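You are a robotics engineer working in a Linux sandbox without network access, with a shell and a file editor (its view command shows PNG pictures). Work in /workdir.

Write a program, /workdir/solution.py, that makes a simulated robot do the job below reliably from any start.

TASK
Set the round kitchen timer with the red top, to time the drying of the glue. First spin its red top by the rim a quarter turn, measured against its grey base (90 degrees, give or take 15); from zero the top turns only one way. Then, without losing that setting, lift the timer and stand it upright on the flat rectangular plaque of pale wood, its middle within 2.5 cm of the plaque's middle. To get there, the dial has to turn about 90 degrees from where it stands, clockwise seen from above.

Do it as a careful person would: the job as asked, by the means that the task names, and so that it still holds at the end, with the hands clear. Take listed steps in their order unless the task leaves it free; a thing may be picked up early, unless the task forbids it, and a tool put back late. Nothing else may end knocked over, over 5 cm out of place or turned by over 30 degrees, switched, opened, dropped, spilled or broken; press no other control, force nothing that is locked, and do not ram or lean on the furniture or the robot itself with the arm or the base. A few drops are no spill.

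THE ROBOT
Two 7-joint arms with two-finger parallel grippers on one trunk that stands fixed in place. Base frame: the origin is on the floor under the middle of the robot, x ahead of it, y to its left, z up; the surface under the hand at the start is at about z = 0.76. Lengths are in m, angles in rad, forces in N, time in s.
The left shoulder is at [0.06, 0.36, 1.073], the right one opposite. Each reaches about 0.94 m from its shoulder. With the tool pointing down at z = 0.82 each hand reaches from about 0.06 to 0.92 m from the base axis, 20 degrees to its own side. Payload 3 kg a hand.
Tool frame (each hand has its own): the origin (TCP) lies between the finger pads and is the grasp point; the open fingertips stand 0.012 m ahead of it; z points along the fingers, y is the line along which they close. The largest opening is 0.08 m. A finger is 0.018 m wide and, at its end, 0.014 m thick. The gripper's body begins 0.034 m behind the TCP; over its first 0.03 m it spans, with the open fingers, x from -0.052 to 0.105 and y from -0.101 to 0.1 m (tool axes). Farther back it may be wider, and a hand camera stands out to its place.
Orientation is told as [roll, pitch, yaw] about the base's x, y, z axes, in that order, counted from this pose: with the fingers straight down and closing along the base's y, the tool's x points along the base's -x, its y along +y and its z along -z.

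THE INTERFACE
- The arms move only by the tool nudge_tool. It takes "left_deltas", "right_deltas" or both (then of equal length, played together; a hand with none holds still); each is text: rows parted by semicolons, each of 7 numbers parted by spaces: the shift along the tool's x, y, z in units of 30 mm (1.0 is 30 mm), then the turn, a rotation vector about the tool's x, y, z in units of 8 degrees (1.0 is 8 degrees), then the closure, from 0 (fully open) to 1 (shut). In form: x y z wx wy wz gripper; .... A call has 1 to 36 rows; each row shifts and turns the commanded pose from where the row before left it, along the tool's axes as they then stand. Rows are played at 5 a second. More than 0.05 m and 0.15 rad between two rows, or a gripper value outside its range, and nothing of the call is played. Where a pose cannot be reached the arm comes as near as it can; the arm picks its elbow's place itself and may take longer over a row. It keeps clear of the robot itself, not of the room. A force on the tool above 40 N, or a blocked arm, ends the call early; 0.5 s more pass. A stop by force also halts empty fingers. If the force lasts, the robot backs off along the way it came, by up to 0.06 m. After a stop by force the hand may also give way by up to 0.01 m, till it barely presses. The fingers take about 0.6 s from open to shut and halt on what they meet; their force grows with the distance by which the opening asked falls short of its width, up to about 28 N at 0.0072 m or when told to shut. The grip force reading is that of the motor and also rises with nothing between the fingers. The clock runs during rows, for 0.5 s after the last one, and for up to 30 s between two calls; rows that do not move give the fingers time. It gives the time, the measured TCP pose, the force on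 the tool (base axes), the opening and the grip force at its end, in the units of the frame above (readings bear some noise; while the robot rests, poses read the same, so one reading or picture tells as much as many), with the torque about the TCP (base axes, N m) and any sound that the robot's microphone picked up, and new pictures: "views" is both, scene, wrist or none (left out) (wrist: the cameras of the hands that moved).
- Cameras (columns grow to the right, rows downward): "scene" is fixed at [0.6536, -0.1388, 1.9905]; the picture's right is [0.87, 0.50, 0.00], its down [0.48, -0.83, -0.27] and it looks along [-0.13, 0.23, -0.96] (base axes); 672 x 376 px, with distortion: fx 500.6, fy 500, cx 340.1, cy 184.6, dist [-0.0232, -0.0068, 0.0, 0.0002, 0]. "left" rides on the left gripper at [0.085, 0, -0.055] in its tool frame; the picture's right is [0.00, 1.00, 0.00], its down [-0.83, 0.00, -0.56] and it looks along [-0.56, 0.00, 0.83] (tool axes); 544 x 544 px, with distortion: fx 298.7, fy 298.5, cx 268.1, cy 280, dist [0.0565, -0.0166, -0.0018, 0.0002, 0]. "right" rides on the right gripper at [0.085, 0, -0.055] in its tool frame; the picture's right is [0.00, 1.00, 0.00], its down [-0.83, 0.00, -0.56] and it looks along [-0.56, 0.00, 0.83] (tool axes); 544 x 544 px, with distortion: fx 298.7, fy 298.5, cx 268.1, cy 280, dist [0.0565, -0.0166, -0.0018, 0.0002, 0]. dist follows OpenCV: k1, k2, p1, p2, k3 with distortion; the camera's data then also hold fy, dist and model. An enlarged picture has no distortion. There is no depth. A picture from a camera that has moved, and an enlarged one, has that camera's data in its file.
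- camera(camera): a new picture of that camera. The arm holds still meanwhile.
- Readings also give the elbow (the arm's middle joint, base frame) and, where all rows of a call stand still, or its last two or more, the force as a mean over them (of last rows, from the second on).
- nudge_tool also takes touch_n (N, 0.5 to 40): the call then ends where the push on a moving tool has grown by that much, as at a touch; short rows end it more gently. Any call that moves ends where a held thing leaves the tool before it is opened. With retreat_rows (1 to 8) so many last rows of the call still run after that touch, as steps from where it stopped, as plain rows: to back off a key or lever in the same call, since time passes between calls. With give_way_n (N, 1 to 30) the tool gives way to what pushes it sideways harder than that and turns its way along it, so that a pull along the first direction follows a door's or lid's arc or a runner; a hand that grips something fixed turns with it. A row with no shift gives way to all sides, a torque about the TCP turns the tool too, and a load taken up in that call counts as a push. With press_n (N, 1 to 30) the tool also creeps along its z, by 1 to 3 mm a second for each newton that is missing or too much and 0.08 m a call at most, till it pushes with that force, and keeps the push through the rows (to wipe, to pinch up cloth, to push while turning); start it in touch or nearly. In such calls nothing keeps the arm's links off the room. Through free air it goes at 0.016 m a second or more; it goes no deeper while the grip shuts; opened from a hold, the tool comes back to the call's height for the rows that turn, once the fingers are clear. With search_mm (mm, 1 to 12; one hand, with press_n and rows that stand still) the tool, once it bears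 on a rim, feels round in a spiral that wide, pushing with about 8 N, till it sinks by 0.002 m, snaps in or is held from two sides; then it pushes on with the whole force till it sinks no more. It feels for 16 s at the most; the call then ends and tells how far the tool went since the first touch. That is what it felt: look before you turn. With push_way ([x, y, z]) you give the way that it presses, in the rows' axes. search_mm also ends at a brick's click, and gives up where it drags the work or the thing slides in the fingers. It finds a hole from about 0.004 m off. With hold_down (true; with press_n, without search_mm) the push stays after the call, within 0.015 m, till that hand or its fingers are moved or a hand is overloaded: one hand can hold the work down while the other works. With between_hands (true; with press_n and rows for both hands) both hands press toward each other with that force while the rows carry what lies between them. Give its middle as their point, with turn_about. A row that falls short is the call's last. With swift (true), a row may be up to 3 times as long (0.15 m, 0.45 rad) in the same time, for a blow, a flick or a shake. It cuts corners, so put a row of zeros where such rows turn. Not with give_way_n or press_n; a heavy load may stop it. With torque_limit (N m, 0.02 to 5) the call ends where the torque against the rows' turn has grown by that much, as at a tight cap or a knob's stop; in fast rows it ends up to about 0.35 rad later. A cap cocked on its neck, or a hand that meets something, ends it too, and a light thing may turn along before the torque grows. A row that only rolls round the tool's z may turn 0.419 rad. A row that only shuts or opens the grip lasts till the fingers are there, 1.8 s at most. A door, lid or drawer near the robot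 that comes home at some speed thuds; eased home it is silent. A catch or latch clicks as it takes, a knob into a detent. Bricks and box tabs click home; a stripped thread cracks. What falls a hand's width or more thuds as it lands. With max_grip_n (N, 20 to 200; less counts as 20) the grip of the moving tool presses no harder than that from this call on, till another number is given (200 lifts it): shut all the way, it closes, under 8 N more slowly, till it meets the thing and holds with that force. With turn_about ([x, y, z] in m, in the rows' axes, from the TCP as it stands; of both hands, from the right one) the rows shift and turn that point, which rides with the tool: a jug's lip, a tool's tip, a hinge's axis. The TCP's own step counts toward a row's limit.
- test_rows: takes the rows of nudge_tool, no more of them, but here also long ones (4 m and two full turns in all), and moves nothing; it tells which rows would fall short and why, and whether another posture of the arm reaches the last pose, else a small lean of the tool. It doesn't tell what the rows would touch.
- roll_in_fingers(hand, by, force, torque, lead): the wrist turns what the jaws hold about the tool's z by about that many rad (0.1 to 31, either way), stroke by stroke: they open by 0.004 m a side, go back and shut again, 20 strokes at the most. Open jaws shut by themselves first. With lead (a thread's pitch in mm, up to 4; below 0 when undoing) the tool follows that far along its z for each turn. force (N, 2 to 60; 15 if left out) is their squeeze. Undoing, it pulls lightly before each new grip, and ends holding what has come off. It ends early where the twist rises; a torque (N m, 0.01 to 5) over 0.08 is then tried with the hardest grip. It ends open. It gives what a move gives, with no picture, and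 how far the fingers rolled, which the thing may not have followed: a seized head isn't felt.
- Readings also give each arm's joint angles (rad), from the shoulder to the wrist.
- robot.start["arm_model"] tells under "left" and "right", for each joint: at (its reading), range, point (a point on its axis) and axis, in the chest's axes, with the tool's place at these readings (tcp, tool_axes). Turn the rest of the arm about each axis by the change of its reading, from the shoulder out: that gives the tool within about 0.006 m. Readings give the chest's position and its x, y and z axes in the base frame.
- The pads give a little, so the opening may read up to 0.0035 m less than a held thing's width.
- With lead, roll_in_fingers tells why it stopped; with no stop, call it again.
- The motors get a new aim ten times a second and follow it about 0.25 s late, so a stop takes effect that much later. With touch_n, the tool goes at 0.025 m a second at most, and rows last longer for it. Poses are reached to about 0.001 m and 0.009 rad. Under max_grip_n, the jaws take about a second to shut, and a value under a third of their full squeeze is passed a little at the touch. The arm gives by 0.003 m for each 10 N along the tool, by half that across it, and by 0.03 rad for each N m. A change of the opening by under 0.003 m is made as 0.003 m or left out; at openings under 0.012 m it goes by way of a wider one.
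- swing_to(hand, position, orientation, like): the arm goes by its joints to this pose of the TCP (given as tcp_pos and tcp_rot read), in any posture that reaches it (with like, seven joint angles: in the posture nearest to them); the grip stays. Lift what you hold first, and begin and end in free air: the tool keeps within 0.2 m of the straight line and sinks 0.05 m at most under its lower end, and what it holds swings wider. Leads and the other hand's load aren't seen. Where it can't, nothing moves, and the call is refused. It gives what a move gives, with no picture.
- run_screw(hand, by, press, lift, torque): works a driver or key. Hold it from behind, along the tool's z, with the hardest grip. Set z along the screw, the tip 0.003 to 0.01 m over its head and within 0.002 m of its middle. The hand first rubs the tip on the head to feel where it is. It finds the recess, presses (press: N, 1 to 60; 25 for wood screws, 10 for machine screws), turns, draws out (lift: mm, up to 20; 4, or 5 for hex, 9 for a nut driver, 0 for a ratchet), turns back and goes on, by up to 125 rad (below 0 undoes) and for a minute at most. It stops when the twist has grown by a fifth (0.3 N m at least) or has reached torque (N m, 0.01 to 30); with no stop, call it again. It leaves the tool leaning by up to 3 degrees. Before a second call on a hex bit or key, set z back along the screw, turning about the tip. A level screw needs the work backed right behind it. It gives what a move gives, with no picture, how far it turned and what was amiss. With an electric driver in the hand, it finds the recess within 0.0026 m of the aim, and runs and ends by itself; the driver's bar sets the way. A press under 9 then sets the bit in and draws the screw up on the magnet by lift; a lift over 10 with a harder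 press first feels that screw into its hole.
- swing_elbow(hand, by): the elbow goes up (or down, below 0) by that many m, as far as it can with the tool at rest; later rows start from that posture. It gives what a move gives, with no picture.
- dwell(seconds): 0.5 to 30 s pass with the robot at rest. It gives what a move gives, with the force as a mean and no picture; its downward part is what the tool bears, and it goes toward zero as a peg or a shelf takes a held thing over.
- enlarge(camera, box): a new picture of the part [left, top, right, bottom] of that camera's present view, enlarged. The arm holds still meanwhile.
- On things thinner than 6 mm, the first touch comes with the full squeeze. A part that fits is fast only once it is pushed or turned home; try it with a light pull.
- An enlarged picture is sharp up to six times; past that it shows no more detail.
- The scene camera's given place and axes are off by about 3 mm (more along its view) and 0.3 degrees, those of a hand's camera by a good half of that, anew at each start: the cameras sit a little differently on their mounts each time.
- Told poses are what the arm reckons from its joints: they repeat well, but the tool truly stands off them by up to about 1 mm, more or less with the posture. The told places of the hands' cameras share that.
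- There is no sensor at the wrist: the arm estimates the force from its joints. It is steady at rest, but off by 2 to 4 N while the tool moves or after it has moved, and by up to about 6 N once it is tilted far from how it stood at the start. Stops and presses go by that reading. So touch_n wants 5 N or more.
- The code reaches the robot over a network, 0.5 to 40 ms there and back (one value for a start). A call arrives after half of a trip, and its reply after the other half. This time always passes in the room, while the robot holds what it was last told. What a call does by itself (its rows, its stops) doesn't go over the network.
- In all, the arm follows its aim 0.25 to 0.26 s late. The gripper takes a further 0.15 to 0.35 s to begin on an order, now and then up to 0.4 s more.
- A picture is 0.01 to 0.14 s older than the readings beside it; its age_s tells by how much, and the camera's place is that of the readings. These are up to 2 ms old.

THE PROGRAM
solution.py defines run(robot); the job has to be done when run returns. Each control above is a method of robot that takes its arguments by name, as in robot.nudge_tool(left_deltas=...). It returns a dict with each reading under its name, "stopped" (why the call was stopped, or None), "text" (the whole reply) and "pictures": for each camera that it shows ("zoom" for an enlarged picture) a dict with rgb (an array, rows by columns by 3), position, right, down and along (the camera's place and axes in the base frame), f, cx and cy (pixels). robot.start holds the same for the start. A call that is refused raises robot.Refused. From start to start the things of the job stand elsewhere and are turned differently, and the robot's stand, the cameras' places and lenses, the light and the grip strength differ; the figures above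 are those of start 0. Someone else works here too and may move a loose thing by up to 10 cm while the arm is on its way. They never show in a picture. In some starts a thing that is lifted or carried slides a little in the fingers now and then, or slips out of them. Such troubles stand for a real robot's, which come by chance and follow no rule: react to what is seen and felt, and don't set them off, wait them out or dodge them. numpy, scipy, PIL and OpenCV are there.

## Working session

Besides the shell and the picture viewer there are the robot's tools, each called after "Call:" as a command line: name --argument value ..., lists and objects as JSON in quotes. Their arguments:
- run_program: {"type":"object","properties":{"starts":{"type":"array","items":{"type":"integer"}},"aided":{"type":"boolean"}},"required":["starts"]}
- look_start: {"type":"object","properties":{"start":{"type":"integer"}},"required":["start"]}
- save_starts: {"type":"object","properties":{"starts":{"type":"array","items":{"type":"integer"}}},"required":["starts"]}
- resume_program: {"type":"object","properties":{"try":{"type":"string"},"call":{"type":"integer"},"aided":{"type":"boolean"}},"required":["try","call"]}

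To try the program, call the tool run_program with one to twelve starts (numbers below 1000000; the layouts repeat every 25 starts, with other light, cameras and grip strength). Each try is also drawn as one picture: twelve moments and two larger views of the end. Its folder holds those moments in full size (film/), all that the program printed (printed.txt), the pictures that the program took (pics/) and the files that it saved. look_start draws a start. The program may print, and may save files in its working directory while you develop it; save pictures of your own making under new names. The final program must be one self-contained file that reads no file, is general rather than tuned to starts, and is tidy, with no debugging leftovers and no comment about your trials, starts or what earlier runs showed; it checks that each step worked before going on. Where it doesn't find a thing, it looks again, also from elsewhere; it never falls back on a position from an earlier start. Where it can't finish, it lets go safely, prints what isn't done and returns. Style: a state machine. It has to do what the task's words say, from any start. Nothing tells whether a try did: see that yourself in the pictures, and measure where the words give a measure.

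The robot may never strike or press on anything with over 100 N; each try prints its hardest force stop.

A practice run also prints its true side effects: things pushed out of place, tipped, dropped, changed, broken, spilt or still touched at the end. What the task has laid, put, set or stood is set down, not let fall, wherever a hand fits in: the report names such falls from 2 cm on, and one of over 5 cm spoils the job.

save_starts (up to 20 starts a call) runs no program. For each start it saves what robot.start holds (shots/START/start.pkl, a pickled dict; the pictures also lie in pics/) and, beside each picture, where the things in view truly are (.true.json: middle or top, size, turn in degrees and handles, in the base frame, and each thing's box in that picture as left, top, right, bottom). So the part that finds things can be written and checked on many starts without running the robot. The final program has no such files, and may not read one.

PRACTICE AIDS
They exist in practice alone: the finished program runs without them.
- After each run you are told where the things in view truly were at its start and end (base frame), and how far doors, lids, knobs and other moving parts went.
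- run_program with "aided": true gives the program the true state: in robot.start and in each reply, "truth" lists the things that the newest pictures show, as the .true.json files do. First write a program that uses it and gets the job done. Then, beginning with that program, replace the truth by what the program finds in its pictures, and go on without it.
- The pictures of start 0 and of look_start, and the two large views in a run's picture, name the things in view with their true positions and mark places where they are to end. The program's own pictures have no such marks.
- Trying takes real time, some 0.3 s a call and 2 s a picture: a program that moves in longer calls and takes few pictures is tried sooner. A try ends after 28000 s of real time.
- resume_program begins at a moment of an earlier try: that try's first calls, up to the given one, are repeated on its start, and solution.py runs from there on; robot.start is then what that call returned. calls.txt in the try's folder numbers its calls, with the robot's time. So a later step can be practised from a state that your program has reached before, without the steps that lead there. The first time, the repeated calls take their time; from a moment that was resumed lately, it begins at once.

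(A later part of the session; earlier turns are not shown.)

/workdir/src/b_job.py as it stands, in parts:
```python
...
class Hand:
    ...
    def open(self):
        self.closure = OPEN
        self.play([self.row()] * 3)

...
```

```bash
cd /workdir && for r in 027_start411 028_start412 028_start422 027_start407 027_start410; do echo == $r; awk '{printf "%s:%s%s ", $1,$2,substr($4,1,1)}' runs/$r/calls.txt; echo; ls runs/$r/pics | grep png | tr '\n' ' '; echo; done; sed -n 358,630p solution.py
```

```text
== 027_start411
1:2.5n 2:5.8n 3:5.8c 4:9.6n 5:9.6c 6:11.6n 7:11.6c 8:11.7e 9:15.4n 10:15.4c 11:15.4e 12:16.4n 13:16.4c 14:16.4e 15:16.5c 16:16.5e 17:19.7n 18:19.7c 19:19.7e 20:23.1n 21:25.5n 22:25.5c 23:27.9n 24:30.6n 25:32.6n 26:34.0n 27:34.9n 28:35.8n 29:35.8c 30:35.9e 31:35.9c 32:35.9e 33:36.9n 34:40.0n 35:40.0c 36:42.0n 37:43.4n 38:44.9n 39:46.0n 40:47.0n 41:47.0c 42:47.0e 43:47.1c 44:47.1e 45:48.0n 46:51.1n 47:51.1c 48:53.0n 49:54.3n 50:54.3c 51:55.9n 52:55.9c 53:57.5n 54:57.5c 55:57.5c 56:60.2n 57:60.2c 58:61.6n 59:62.9n 60:63.8n 61:63.8c 62:63.9e 63:63.9c 64:63.9e 65:65.7n 66:66.6n 67:66.6c 
000_left.png 000_right.png 000_scene.png 004_scene.png 006_left.png 009_left.png 010_zoom.png 012_left.png 013_zoom.png 015_left.png 016_zoom.png 017_left.png 018_zoom.png 021_left.png 022_zoom.png 026_left.png 035_left.png 036_zoom.png 037_left.png 038_zoom.png 041_left.png 048_left.png 049_zoom.png 050_left.png 052_zoom.png 055_left.png 059_left.png 061_left.png 063_left.png 064_left.png 067_left.png 071_left.png 072_zoom.png 073_left.png 074_zoom.png 078_left.png 
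== 028_start412
1:2.5n 2:5.1n 3:5.1c 4:8.7n 5:8.7c 6:10.7n 7:10.7c 8:10.7e 9:14.5n 10:14.5c 11:14.6e 12:15.5n 13:15.5c 14:15.6e 15:15.6c 16:15.6e 17:18.2n 18:18.2c 19:18.2e 20:25.4n 21:27.8n 22:27.9c 23:30.5n 24:33.3n 25:35.2n 26:36.5n 27:37.5n 28:38.4n 29:38.4c 30:38.4e 31:38.5c 32:38.5e 33:43.1n 34:43.1c 35:43.1e 36:46.5n 37:49.6n 38:49.6c 39:51.1n 40:52.5n 41:52.5c 42:54.1n 43:56.0n 44:57.1n 45:58.0n 46:58.1c 47:58.1e 48:59.0n 49:59.1c 50:59.1e 51:59.2c 52:59.2e 53:62.8n 54:62.8c 55:62.8e 56:66.4n 57:69.5n 58:69.5c 59:71.1n 60:72.4n 61:72.4c 62:74.2n 63:74.2c 64:74.2c 65:77.1n 66:77.1c 67:78.7n 68:80.0n 69:80.9n 70:80.9c 71:81.0e 72:81.0c 73:81.0e 74:84.6n 75:84.6c 76:84.7e 77:86.4n 78:89.9n 79:90.0c 
000_left.png 000_right.png 000_scene.png 004_scene.png 006_left.png 009_left.png 010_zoom.png 012_left.png 013_zoom.png 015_left.png 016_zoom.png 017_left.png 018_zoom.png 021_left.png 022_zoom.png 026_left.png 035_left.png 036_zoom.png 037_left.png 038_zoom.png 041_left.png 042_zoom.png 046_left.png 049_left.png 055_left.png 056_zoom.png 058_left.png 059_zoom.png 060_left.png 061_zoom.png 064_left.png 065_zoom.png 069_left.png 072_left.png 074_left.png 075_left.png 078_left.png 082_left.png 083_zoom.png 084_left.png 085_zoom.png 088_left.png 089_zoom.png 093_left.png 
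== 028_start422
1:2.1n 2:5.3n 3:5.3c 4:9.7n 5:9.7c 6:12.9n 7:12.9c 8:12.9e 9:14.2n 10:14.2c 11:14.2e 12:18.0n 13:18.0c 14:18.0e 15:19.0n 16:19.0c 17:19.0e 18:19.1c 19:19.1e 20:20.2n 21:22.6n 22:22.6c 23:24.8n 24:27.6n 25:29.6n 26:30.9n 27:31.8n 28:32.7n 29:32.7c 30:32.7e 31:32.8c 32:32.8e 33:37.6n 34:37.6c 35:37.6e 36:43.0n 37:46.1n 38:46.1c 39:47.8n 40:49.2n 41:49.3c 42:51.3n 43:52.9n 44:54.0n 45:54.9n 46:54.9c 47:54.9e 48:55.9n 49:55.9c 50:55.9e 51:56.0c 52:56.0e 53:61.0n 54:61.0c 55:61.0e 56:66.0n 57:69.1n 58:69.1c 59:71.3n 60:72.7n 61:72.7c 62:74.4n 63:74.4c 64:76.2n 65:76.2c 66:77.9n 67:77.9c 68:79.5n 69:79.5c 70:79.5c 71:82.3n 72:82.3c 73:83.8n 74:85.2n 75:86.1n 76:86.1c 77:86.1e 78:86.2c 79:86.2e 80:91.6n 81:91.6c 82:91.6e 83:93.4n 84:98.7n 85:98.7c 
000_left.png 000_right.png 000_scene.png 004_scene.png 006_left.png 009_left.png 010_zoom.png 012_left.png 013_zoom.png 016_left.png 017_zoom.png 019_left.png 020_zoom.png 021_left.png 022_zoom.png 025_left.png 034_left.png 035_zoom.png 036_left.png 037_zoom.png 040_left.png 041_zoom.png 045_left.png 049_left.png 055_left.png 056_zoom.png 058_left.png 059_zoom.png 060_left.png 061_zoom.png 064_left.png 065_zoom.png 069_left.png 072_left.png 075_left.png 077_left.png 079_left.png 082_left.png 083_left.png 085_left.png 090_left.png 091_zoom.png 092_left.png 093_zoom.png 096_left.png 097_zoom.png 101_left.png 
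== 027_start407
1:2.2n 2:5.3n 3:5.3c 4:9.8n 5:9.8c 6:12.2n 7:12.2c 8:12.3e 9:16.1n 10:16.1c 11:16.1e 12:17.1n 13:17.1c 14:17.2e 15:17.2c 16:17.3e 17:23.7n 18:23.7c 19:23.8e 20:25.4n 21:27.8n 22:27.8c 23:29.0n 24:30.3n 25:31.3n 26:31.3c 27:31.4e 28:32.5n 29:32.6c 30:32.6e 31:32.7c 32:32.7e 33:33.7n 34:36.1n 35:36.2c 36:38.2n 37:41.0n 38:43.1n 39:44.4n 40:45.4n 41:46.3n 42:46.3c 43:46.4e 44:46.5c 45:46.5e 46:50.5n 47:50.5c 48:50.5e 49:53.7n 50:56.9n 51:57.0c 52:58.5n 53:59.9n 54:59.9c 55:61.7n 56:61.7c 57:63.5n 58:63.5c 59:65.4n 60:65.4c 61:65.5c 62:68.4n 63:68.4c 64:69.8n 65:71.1n 66:72.1n 67:72.1c 68:72.2e 69:72.2c 70:72.3e 71:75.7n 72:75.7c 73:75.7e 74:77.5n 75:80.9n 76:80.9c 
000_left.png 000_right.png 000_scene.png 004_scene.png 006_left.png 009_left.png 010_zoom.png 012_left.png 013_zoom.png 015_left.png 016_zoom.png 018_left.png 019_zoom.png 022_left.png 023_zoom.png 026_left.png 031_left.png 032_zoom.png 034_left.png 035_zoom.png 036_left.png 037_zoom.png 041_left.png 049_left.png 050_zoom.png 051_left.png 052_zoom.png 055_left.png 056_zoom.png 060_left.png 063_left.png 065_left.png 068_left.png 070_left.png 071_left.png 073_left.png 078_left.png 079_zoom.png 080_left.png 081_zoom.png 084_left.png 085_zoom.png 089_left.png 
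== 027_start410
1:2.7n 2:5.6n 3:5.6c 4:9.3n 5:9.3c 6:12.4n 7:12.4c 8:12.4e 9:16.2n 10:16.2c 11:16.2e 12:17.2n 13:17.2c 14:17.2e 15:17.3c 16:17.3e 17:22.8n 18:22.8c 19:22.9e 20:27.6n 21:30.0n 22:30.0c 23:31.2n 24:32.5n 25:33.4n 26:33.4c 27:33.5e 28:34.8n 29:34.8c 30:34.8e 31:34.8c 32:34.8e 33:39.8n 34:39.8c 35:39.8e 36:44.6n 37:47.0n 38:47.0c 39:49.1n 40:51.9n 41:53.8n 42:55.2n 43:56.1n 44:57.0n 45:57.0c 46:57.0e 47:57.1c 48:57.1e 49:59.2n 50:59.3c 51:59.3e 52:65.0n 53:68.2n 54:68.2c 55:69.7n 56:71.0n 57:71.0c 58:72.8n 59:72.8c 60:74.5n 61:74.5c 62:76.3n 63:76.3c 64:76.3c 65:79.0n 66:79.0c 67:80.5n 68:81.9n 69:82.8n 70:82.8c 71:82.8e 72:82.9c 73:82.9e 74:88.8n 75:88.8c 76:88.9e 77:90.6n 78:96.5n 79:96.6c 
000_left.png 000_right.png 000_scene.png 004_scene.png 006_right.png 009_right.png 010_zoom.png 012_right.png 013_zoom.png 015_right.png 016_zoom.png 017_right.png 018_zoom.png 021_right.png 022_zoom.png 026_right.png 030_right.png 031_zoom.png 033_right.png 034_zoom.png 035_right.png 036_zoom.png 039_right.png 040_zoom.png 044_right.png 052_right.png 053_zoom.png 054_right.png 055_zoom.png 058_right.png 059_zoom.png 063_right.png 067_right.png 069_right.png 071_right.png 074_right.png 075_right.png 077_right.png 082_right.png 083_zoom.png 084_right.png 085_zoom.png 088_right.png 089_zoom.png 093_right.png 

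        Width is measured with a square, which stays out of a plaque that juts over that edge.
        """
        half = 0.65 * PLAQUE_SIZE[1] / self.step
        cores = cv2.distanceTransform(cv2.medianBlur(np.uint8(wooden), 3), cv2.DIST_C, 3) > half
        return wooden & (cv2.distanceTransform(np.uint8(~cores), cv2.DIST_C, 3) < half + 2)

    def shapes(self, offsets, turn):
        """For offsets from a plaque's middle: which lie on it, and which in the strip round it."""
        beyond = np.maximum(np.abs(offsets @ heading(turn)) - PLAQUE_SIZE[0] / 2,
                            np.abs(offsets @ heading(turn + np.pi / 2)) - PLAQUE_SIZE[1] / 2)
        return beyond < 0, (beyond > 0.002) & (beyond < 0.002 + self.RIM)

    def scores(self, turn):
        """For a plaque at each grid point: the wood it explains, less what speaks against it."""
        half = int(0.095 / self.step)
        x, y = np.mgrid[-half:half + 1, -half:half + 1] * self.step
        inside, rim = self.shapes(np.stack([x, y, 0 * x], -1), turn)
        inside, rim = (np.float32(shape / shape.sum()) for shape in (inside, rim))
        wood = cv2.filter2D(self.wood, -1, 2 * inside - rim, borderType=cv2.BORDER_CONSTANT)
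        return wood - cv2.filter2D(np.float32(self.seen), -1, inside, borderType=cv2.BORDER_CONSTANT)

    def judge(self, middle, turn, least_framed):
        """How well a plaque there agrees with what is seen of it, from 0 to 1."""
        inside, rim = self.shapes(self.grid - middle, turn)
        cells = np.prod(PLAQUE_SIZE) / self.step ** 2
        if self.framed[inside].sum() < least_framed * cells or self.seen[inside].sum() < 0.08 * cells:
            return 0.0
        if self.framed[rim].mean() < 0.8 * least_framed:
            return 0.0
        inside, rim = inside & self.seen, rim & self.seen
        table = rim & (self.wood < 0.5)
        if not table.any():
            return 0.0
        red, green, blue = np.median(self.colour[inside], 0) - np.median(self.colour[table], 0)
        if not (green > 0.1 and 0.12 < green - blue < 0.36 and red - green < 0.18):  # pale wood, not cork
            return 0.0
        return float(self.wood[inside].mean() - self.wood[rim].mean())

    def search(self, least_framed):
        """The places that look like the plaque, best first."""
        turns = np.radians(np.arange(0, 180, 5))
        scores = np.array([self.scores(turn) for turn in turns])
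        score, turn = scores.max(0), turns[scores.argmax(0)]
        found = []
        for _ in range(5):
            best = np.unravel_index(score.argmax(), score.shape)
            middle = self.grid[best]
            found.append(Plaque(middle, turn[best], self.judge(middle, turn[best], least_framed)))
            score[np.linalg.norm(self.grid - middle, axis=-1) < 0.07] = -np.inf
        return sorted((p for p in found if p.quality > 0.6), key=lambda p: -p.quality)

    def refine(self, plaque):
        """The plaque that fits best among those which lie nearly as this one does."""
        turns = plaque.turn + np.radians(np.arange(-12, 13, 3))
        away = np.linalg.norm(self.grid - plaque.middle, axis=-1)
        scores = np.array([self.scores(turn) for turn in turns]) - np.where(away < 0.014, 2 * away, np.inf)
        turn, row, column = np.unravel_index(scores.argmax(), scores.shape)
        middle = self.grid[row, column]
        return Plaque(middle, turns[turn], self.judge(middle, turns[turn], least_framed=0.3))


def spot_plaques(view, table_z):
    """Whatever may be the plaque, anywhere that the hands reach."""
    middle = np.array([0.55, 0.0, table_z + PLAQUE_THICKNESS])
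    return WoodMap(view, middle, (0.4, 0.7), 0.004).search(least_framed=0.7)


def find_plaque_near(view, last, least_framed):
    """The plaque in a close view: where it was last seen, or else near there; or None."""
    wood = WoodMap(view, last.middle, (0.22, 0.22), 0.002)
    plaque = wood.refine(last)
    if apart(plaque.middle, last.middle) > 0.01:
        plaque = wood.refine(plaque)
    if plaque.quality < CLEARLY_SEEN:
        plaque = next(iter(wood.search(least_framed)), plaque)
    return plaque if plaque.quality >= CLEARLY_SEEN else None


# ---------------------------------------------------------------------------- moving a hand

POINTING_DOWN = np.diag([-1.0, 1.0, -1.0])  # the tool's axes at zero roll, pitch and yaw
UPRIGHT = np.zeros(2)
OPEN, SHUT = 0.0, 1.0


def tool_axes(yaw, lean):
    return leaning(lean) @ Rotation.from_rotvec(UP * yaw).as_matrix() @ POINTING_DOWN


class Hand:
    """One arm with its gripper and camera. Its fingers point down, or lean a little."""
    REACH = 0.80  # level, from the shoulder
    YAW_RANGE = 2.55  # either way from the middle of the wrist's range

    def __init__(self, robot, side):
        self.robot = robot
        self.side = side
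        self.sign = 1 if side == "left" else -1
        self.shoulder = np.array([0.06, 0.36 * self.sign, 1.073])
        self.reading = robot.start
        self.closure = OPEN
        self.knocks = 0  # moves that were stopped by something unforeseen
        self.camera_shift = None  # true less told place of the camera, in the tool's axes

    @property
    def position(self):
        return np.array(self.reading[f"{self.side}_tcp_pos"], float)

    @property
    def axes(self):
        return Rotation.from_euler("xyz", self.reading[f"{self.side}_tcp_rot"]).as_matrix() @ POINTING_DOWN

    @property
    def lean(self):
        tilt = np.cross(UP, -self.axes[:, 2])[:2]
        return tilt / np.sinc(np.arcsin(np.linalg.norm(tilt)) / np.pi)

    @property
    def yaw(self):
        """The azimuth that the camera looks toward, counted without a jump over the wrist's range."""
        middle = self.middle_yaw(self.position)
        return middle + wrap(azimuth(-leaning(self.lean).T @ self.axes[:, 0]) - middle)

    @property
    def gap(self):
        return self.reading[f"{self.side}_finger_gap"]

    @property
    def holding(self):
        """Whether the fingers are shut on something as wide as the timer."""
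        return self.closure == SHUT and abs(self.gap - 2 * RADIUS) < 0.006

    def outward(self, point):
        return azimuth(point - self.shoulder)

    def middle_yaw(self, point):
        return self.outward(point) - 0.8 * self.sign

    def reaches(self, point):
        return apart(point, self.shoulder) < self.REACH

    def row(self, shift=(0, 0, 0), turn=(0, 0, 0)):
        numbers = [*np.divide(shift, 0.03), *np.degrees(turn) / 8, self.closure]
        return " ".join(f"{number:.5f}" for number in numbers)

    def play(self, rows, **options):
        """Play the rows; tells whether they ran to their end."""
        for first in range(0, len(rows), 36):
            deltas = {f"{self.side}_deltas": ";".join(rows[first:first + 36])}
            self.reading = self.robot.nudge_tool(**deltas, **options)
            if self.reading["stopped"]:
                lost_hold = self.closure == SHUT and not self.holding
                self.knocks += not (lost_hold or "touch_n" in options)
                return False
        return True

    def move(self, position, yaw=None, lean=UPRIGHT, step=0.04, **options):
        """Go straight to a pose, at the nearest yaw that the wrist allows; tells whether it got there."""
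        middle = self.middle_yaw(position)
        yaw = middle + np.clip(wrap((self.yaw if yaw is None else yaw) - middle), -self.YAW_RANGE, self.YAW_RANGE)
        start, end = np.r_[self.position, self.yaw, self.lean], np.r_[position, yaw, lean]
        way = end - start
        count = int(max(np.linalg.norm(way[:3]) / step, np.linalg.norm(way[3:]) / 0.135)) + 1
        axes = [tool_axes(pose[3], pose[4:]) for pose in np.linspace(start, end, count + 1)]
        rows = [self.row(before.T @ way[:3] / count, Rotation.from_matrix(before.T @ after).as_rotvec())
                for before, after in zip(axes, axes[1:])]
        return self.play(rows + [self.row()], **options) and np.linalg.norm(self.position - position) < 0.008

    def rise_to(self, z):
        """Draw the hand back along its fingers, if it is lower than this."""
        if self.position[2] < z - 0.003:
            back = self.axes[:, 2] / self.axes[2, 2]
            self.move(self.position + back * (z - self.position[2]), lean=self.lean, step=0.02)

    def park(self):
        """Go up and aside, out of the scene camera's view and the other hand's way."""
        self.rise_to(TABLE_Z + 0.2)
        self.move(np.array([0.33, 0.5 * self.sign, 1.1]), yaw=-0.8 * self.sign)

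    def open(self):
        self.closure = OPEN
        self.play([self.row()] * 3)

    def shut(self, squeeze):
        """Shut the fingers with this force at most; tells whether they hold the timer."""
        self.closure = SHUT
        self.play([self.row()] * 3, max_grip_n=squeeze)
        return self.holding

    def roll(self, angle, press):
        """Press down with this force, then roll briskly about the fingers, clockwise seen from above."""
        count = int(abs(angle) / 0.35) + 1
        return self.play([self.row()] * 5 + [self.row(turn=(0, 0, angle / count))] * count, press_n=press)

    def view_of(self, picture):
        return View(picture, 0.0 if self.camera_shift is None else self.axes @ self.camera_shift)

    def look(self):
        """The hand camera's view, with the fingers marked as being in the way."""
        view = self.view_of(self.robot.camera(camera=self.side)["pictures"][self.side])
        inner = self.gap / 2
        finger = np.array([(x, y, z) for x in (-0.011, 0.011)
                           for y, z in ((inner, 0.012), (inner + 0.016, 0.012), (inner, -0.04), (0.1, -0.04))])
        for mirror in ((1, 1, 1), (1, -1, 1)):
            view.hide(self.position + finger * mirror @ self.axes.T)
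        return view

    def zoom(self, view, point, radius):
        """An enlarged view of what lies round a point of the present view, or None if that is outside."""
        middle, half = view.project(point), radius * view.pixels_per_metre(point)
        if np.any(middle < 0) or np.any(middle > view.size):
            return None
        box = np.r_[np.maximum(middle - half, 0), np.minimum(middle + half, view.size)]
        reply = self.robot.enlarge(camera=self.side, box=[int(edge) for edge in box])
        return self.view_of(reply["pictures"]["zoom"])


# ---------------------------------------------------------------------------- the job

# Heights of the TCP over the timer's foot.
BODY_GRIP = 0.035
DIAL_GRIP = 0.053
HOVER = 0.095
OVERVIEW = 0.20

PLAQUE_Z = TABLE_Z + PLAQUE_THICKNESS
CARRY_Z = TABLE_Z + 0.043  # of the foot: low, yet the fingertips clear a timer that slips out
PLACED_WITHIN = 0.015

# Settings of the dial. They lie a little over the quarter turn, as the timer runs down.
TARGET = np.radians(95)
GOOD_ON_TABLE = np.radians([86, 101])
GOOD_ON_PLAQUE = np.radians([79, 102])
STROKE_SLACK = np.radians(8)  # what a winding stroke loses as the pads and the base give way

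# Forces.
FIRST_PRESS = 23.0
PRESS_STEP = 3.0
PRESS_RANGE = (17.0, 29.0)
SQUEEZE_OVER_PRESS = 3.0  # on the rim: light enough for the base to settle flat on the table
FULL_SQUEEZE = 200.0

MOST_VISITS = 50
MOST_SEARCHES = 3
MOST_KNOCKS = 4


class State(Enum):
    SURVEY = auto()
    SEARCH = auto()
    CHECK_PLAQUE = auto()
    LOCATE = auto()
    CALIBRATE = auto()
    READ_DIAL = auto()
    DECIDE = auto()
    GRIP_DIAL = auto()
    TURN = auto()
    GRIP_BODY = auto()
    LIFT = auto()
    CARRY = auto()
    AIM = auto()
    SET_DOWN = auto()
    RELEASE = auto()
    VERIFY = auto()
    GIVE_UP = auto()
    DONE = auto()


class Job:
    """The state machine: each state is the method of its name, and returns the next state.

    Whenever the hand lets go, the timer is located and read anew, and DECIDE goes on from
```

View /workdir/runs/028_start422/film.png

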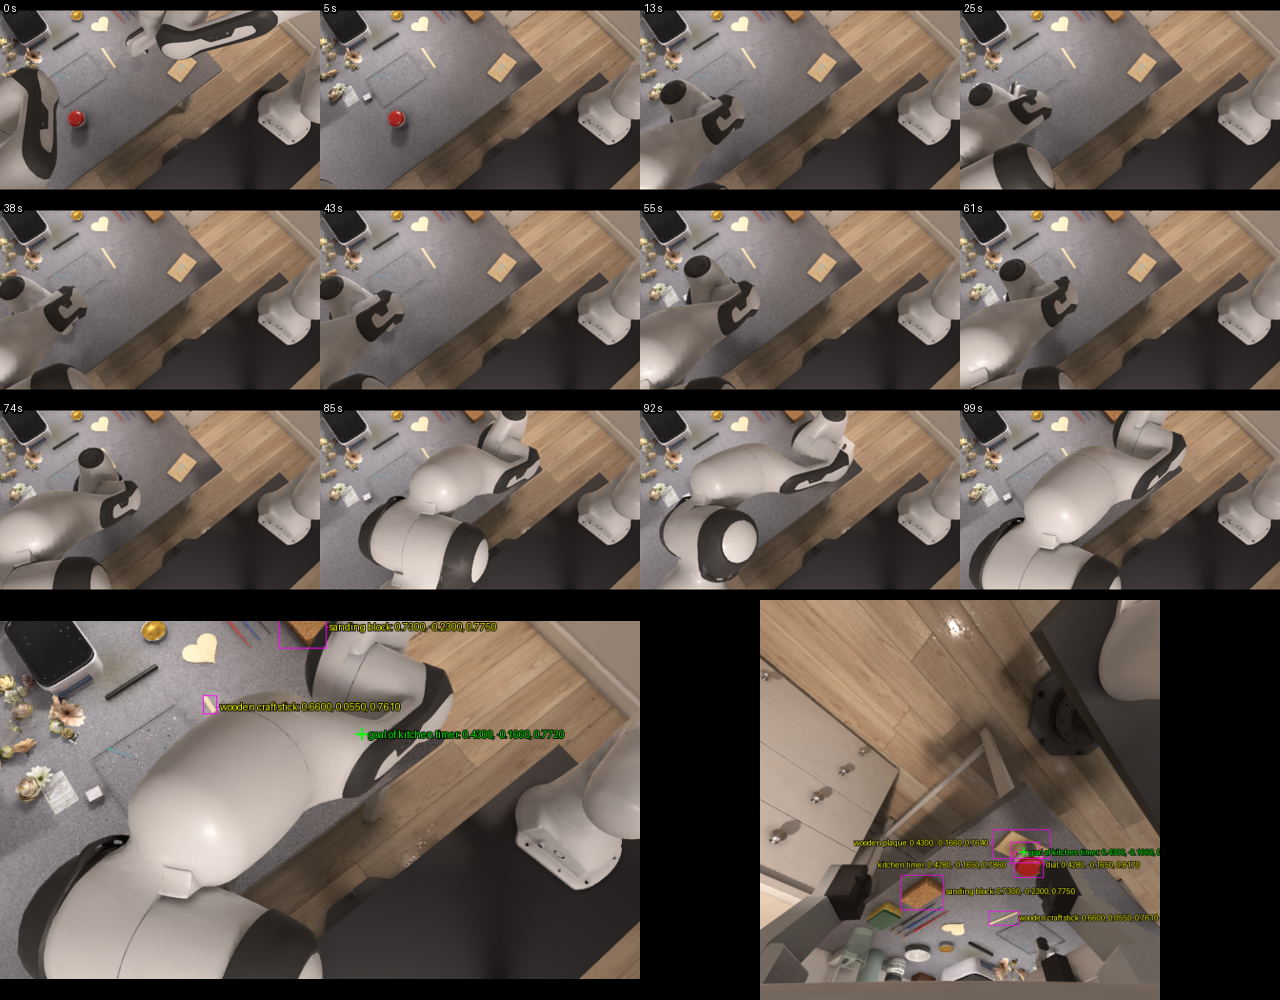

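```bash
cd /workdir && python3 - <<'E'
from PIL import Image, ImageDraw
rows=[('027_start411',['041_left','048_left','071_left','078_left']),('028_start412',['049_left','055_left','082_left','093_left']),('028_start422',['049_left','055_left','090_left','101_left'])]
W=340
im=Image.new('RGB',(4*W,3*W))
for i,(r,ps) in enumerate(rows):
    for j,p in enumerate(ps):
        a=Image.open(f'runs/{r}/pics/{p}.png').convert('RGB').resize((W,W))
        ImageDraw.Draw(a).text((4,4),f'{r[4:]} {p}',fill=(255,255,0))
        im.paste(a,(j*W,i*W))
im.save('slips_final.png')
E
# tries in which the fingers were opened straight after a lift or carry move (4 or more moves in a row after the dial is set)
for r in runs/027_* runs/028_* runs/029_*; do echo "$(basename $r) $(awk '{printf "%s", substr($4,1,1)}' $r/calls.txt)"; done
```

```text
027_start400 nncncncencencencecencenncnnnnnncecenncnncncncncnccncnnncecennc
027_start401 nncncncencencecencenncnnnnnncecencenncnncncnccncnnncecencenncennc
027_start402 nncncncencencecencenncnnnnnncecencenncnncncnccncnnncecencennc
027_start403 nncncncencencencecencenncnnnnnncecencenncnncncncnccncnnncecencennc
027_start404 nncncncencencencecencenncnnnnnncecencenncnncncnccncnnncecencennc
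027_start405 nncncncencencecencenncnnnnnncecenncnncncncnccncnnncecencennc
027_start406 nncncncencencecencenncnnnnnncecenncnncncncnccncnnncecencennc
027_start407 nncncncencencecencenncnnncencecenncnnnnnncecencenncnncncncnccncnnncecencennc
027_start408 nncncncencencecenncnnnnnncecencenncnncncncnccncnnncecennc
027_start409 nncncncencencecencenncnnnnnncecencenncnncnccncnnncecencennc
027_start410 nncncncencencecencenncnnncencecencenncnnnnnncecencenncnncncncnccncnnncecencennc
027_start411 nncncncencencecencenncnnnnnncecenncnnnnncecenncnncncnccncnnncecennc
028_start412 nncncncencencecencenncnnnnnncecencenncnncnnnncencecencenncnncnccncnnncecencennc
028_start413 nncncncencencecencenncnnnnnncecencenncnncncncnccncnnncecencennc
028_start414 nncncncencencecencenncnnnnnncecenncnncncncnccncnnncecennc
028_start415 nncncncencencencencecencenncnnnnnncecencenncnncncnccncnnncecencennc
028_start416 nncncncencencecencenncnnnnnncecencenncnncncnccncnnncecencennc
028_start417 nncncncencencencencecencenncnnnnnncecencenncnncncnccncnnncecencennc
028_start418 nncncncencencencencecencenncnnnnnncecencenncnncncnccncnnncecencennc
028_start419 nncncncencencecenncnnnnnncecencencenncnncncncnccncnnncecencennc
028_start420 nncncncencencecenncnnnnnncecencenncnncncncnccncnnncecencennc
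028_start421 nncncncencencecencenncnnnnnncecencenncnnnnnncecencenncnncncnccncnnncecencennc
028_start422 nncncncencencencecenncnnnnnncecencenncnncnnnncencecencenncnncncncncnccncnnncecencennc
028_start423 nncncncencencecenncnnnnnncecencenncnnnnnncecencenncnncncnccncnnncecennc
029_start424 nncncncencencecencenncnnnnnncecencenncnncncnccncnnncecencennc
```

View /workdir/slips_final.png

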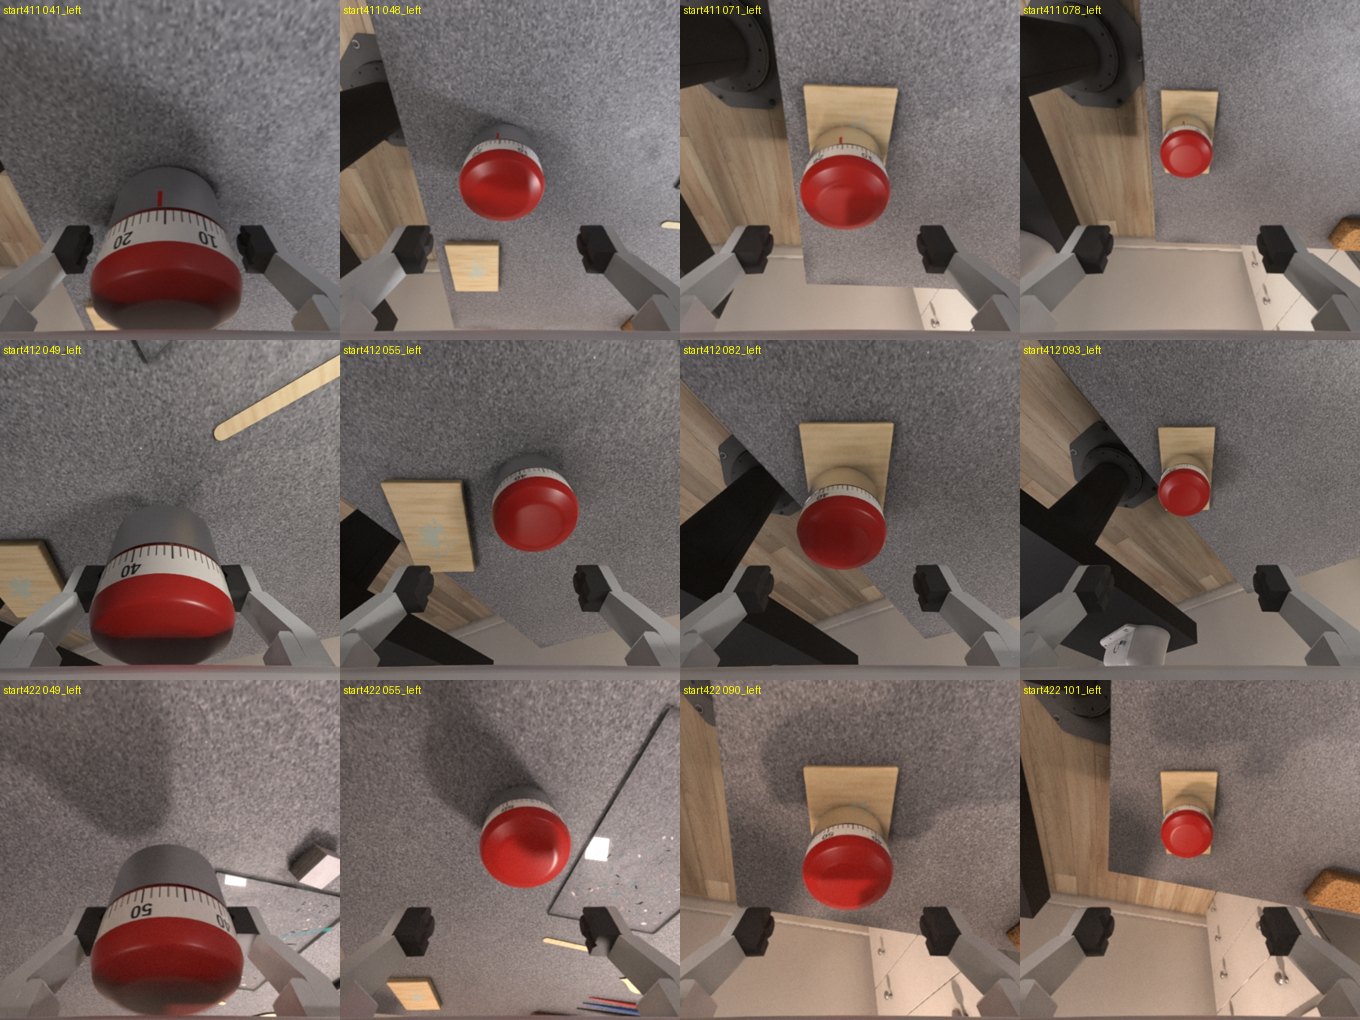

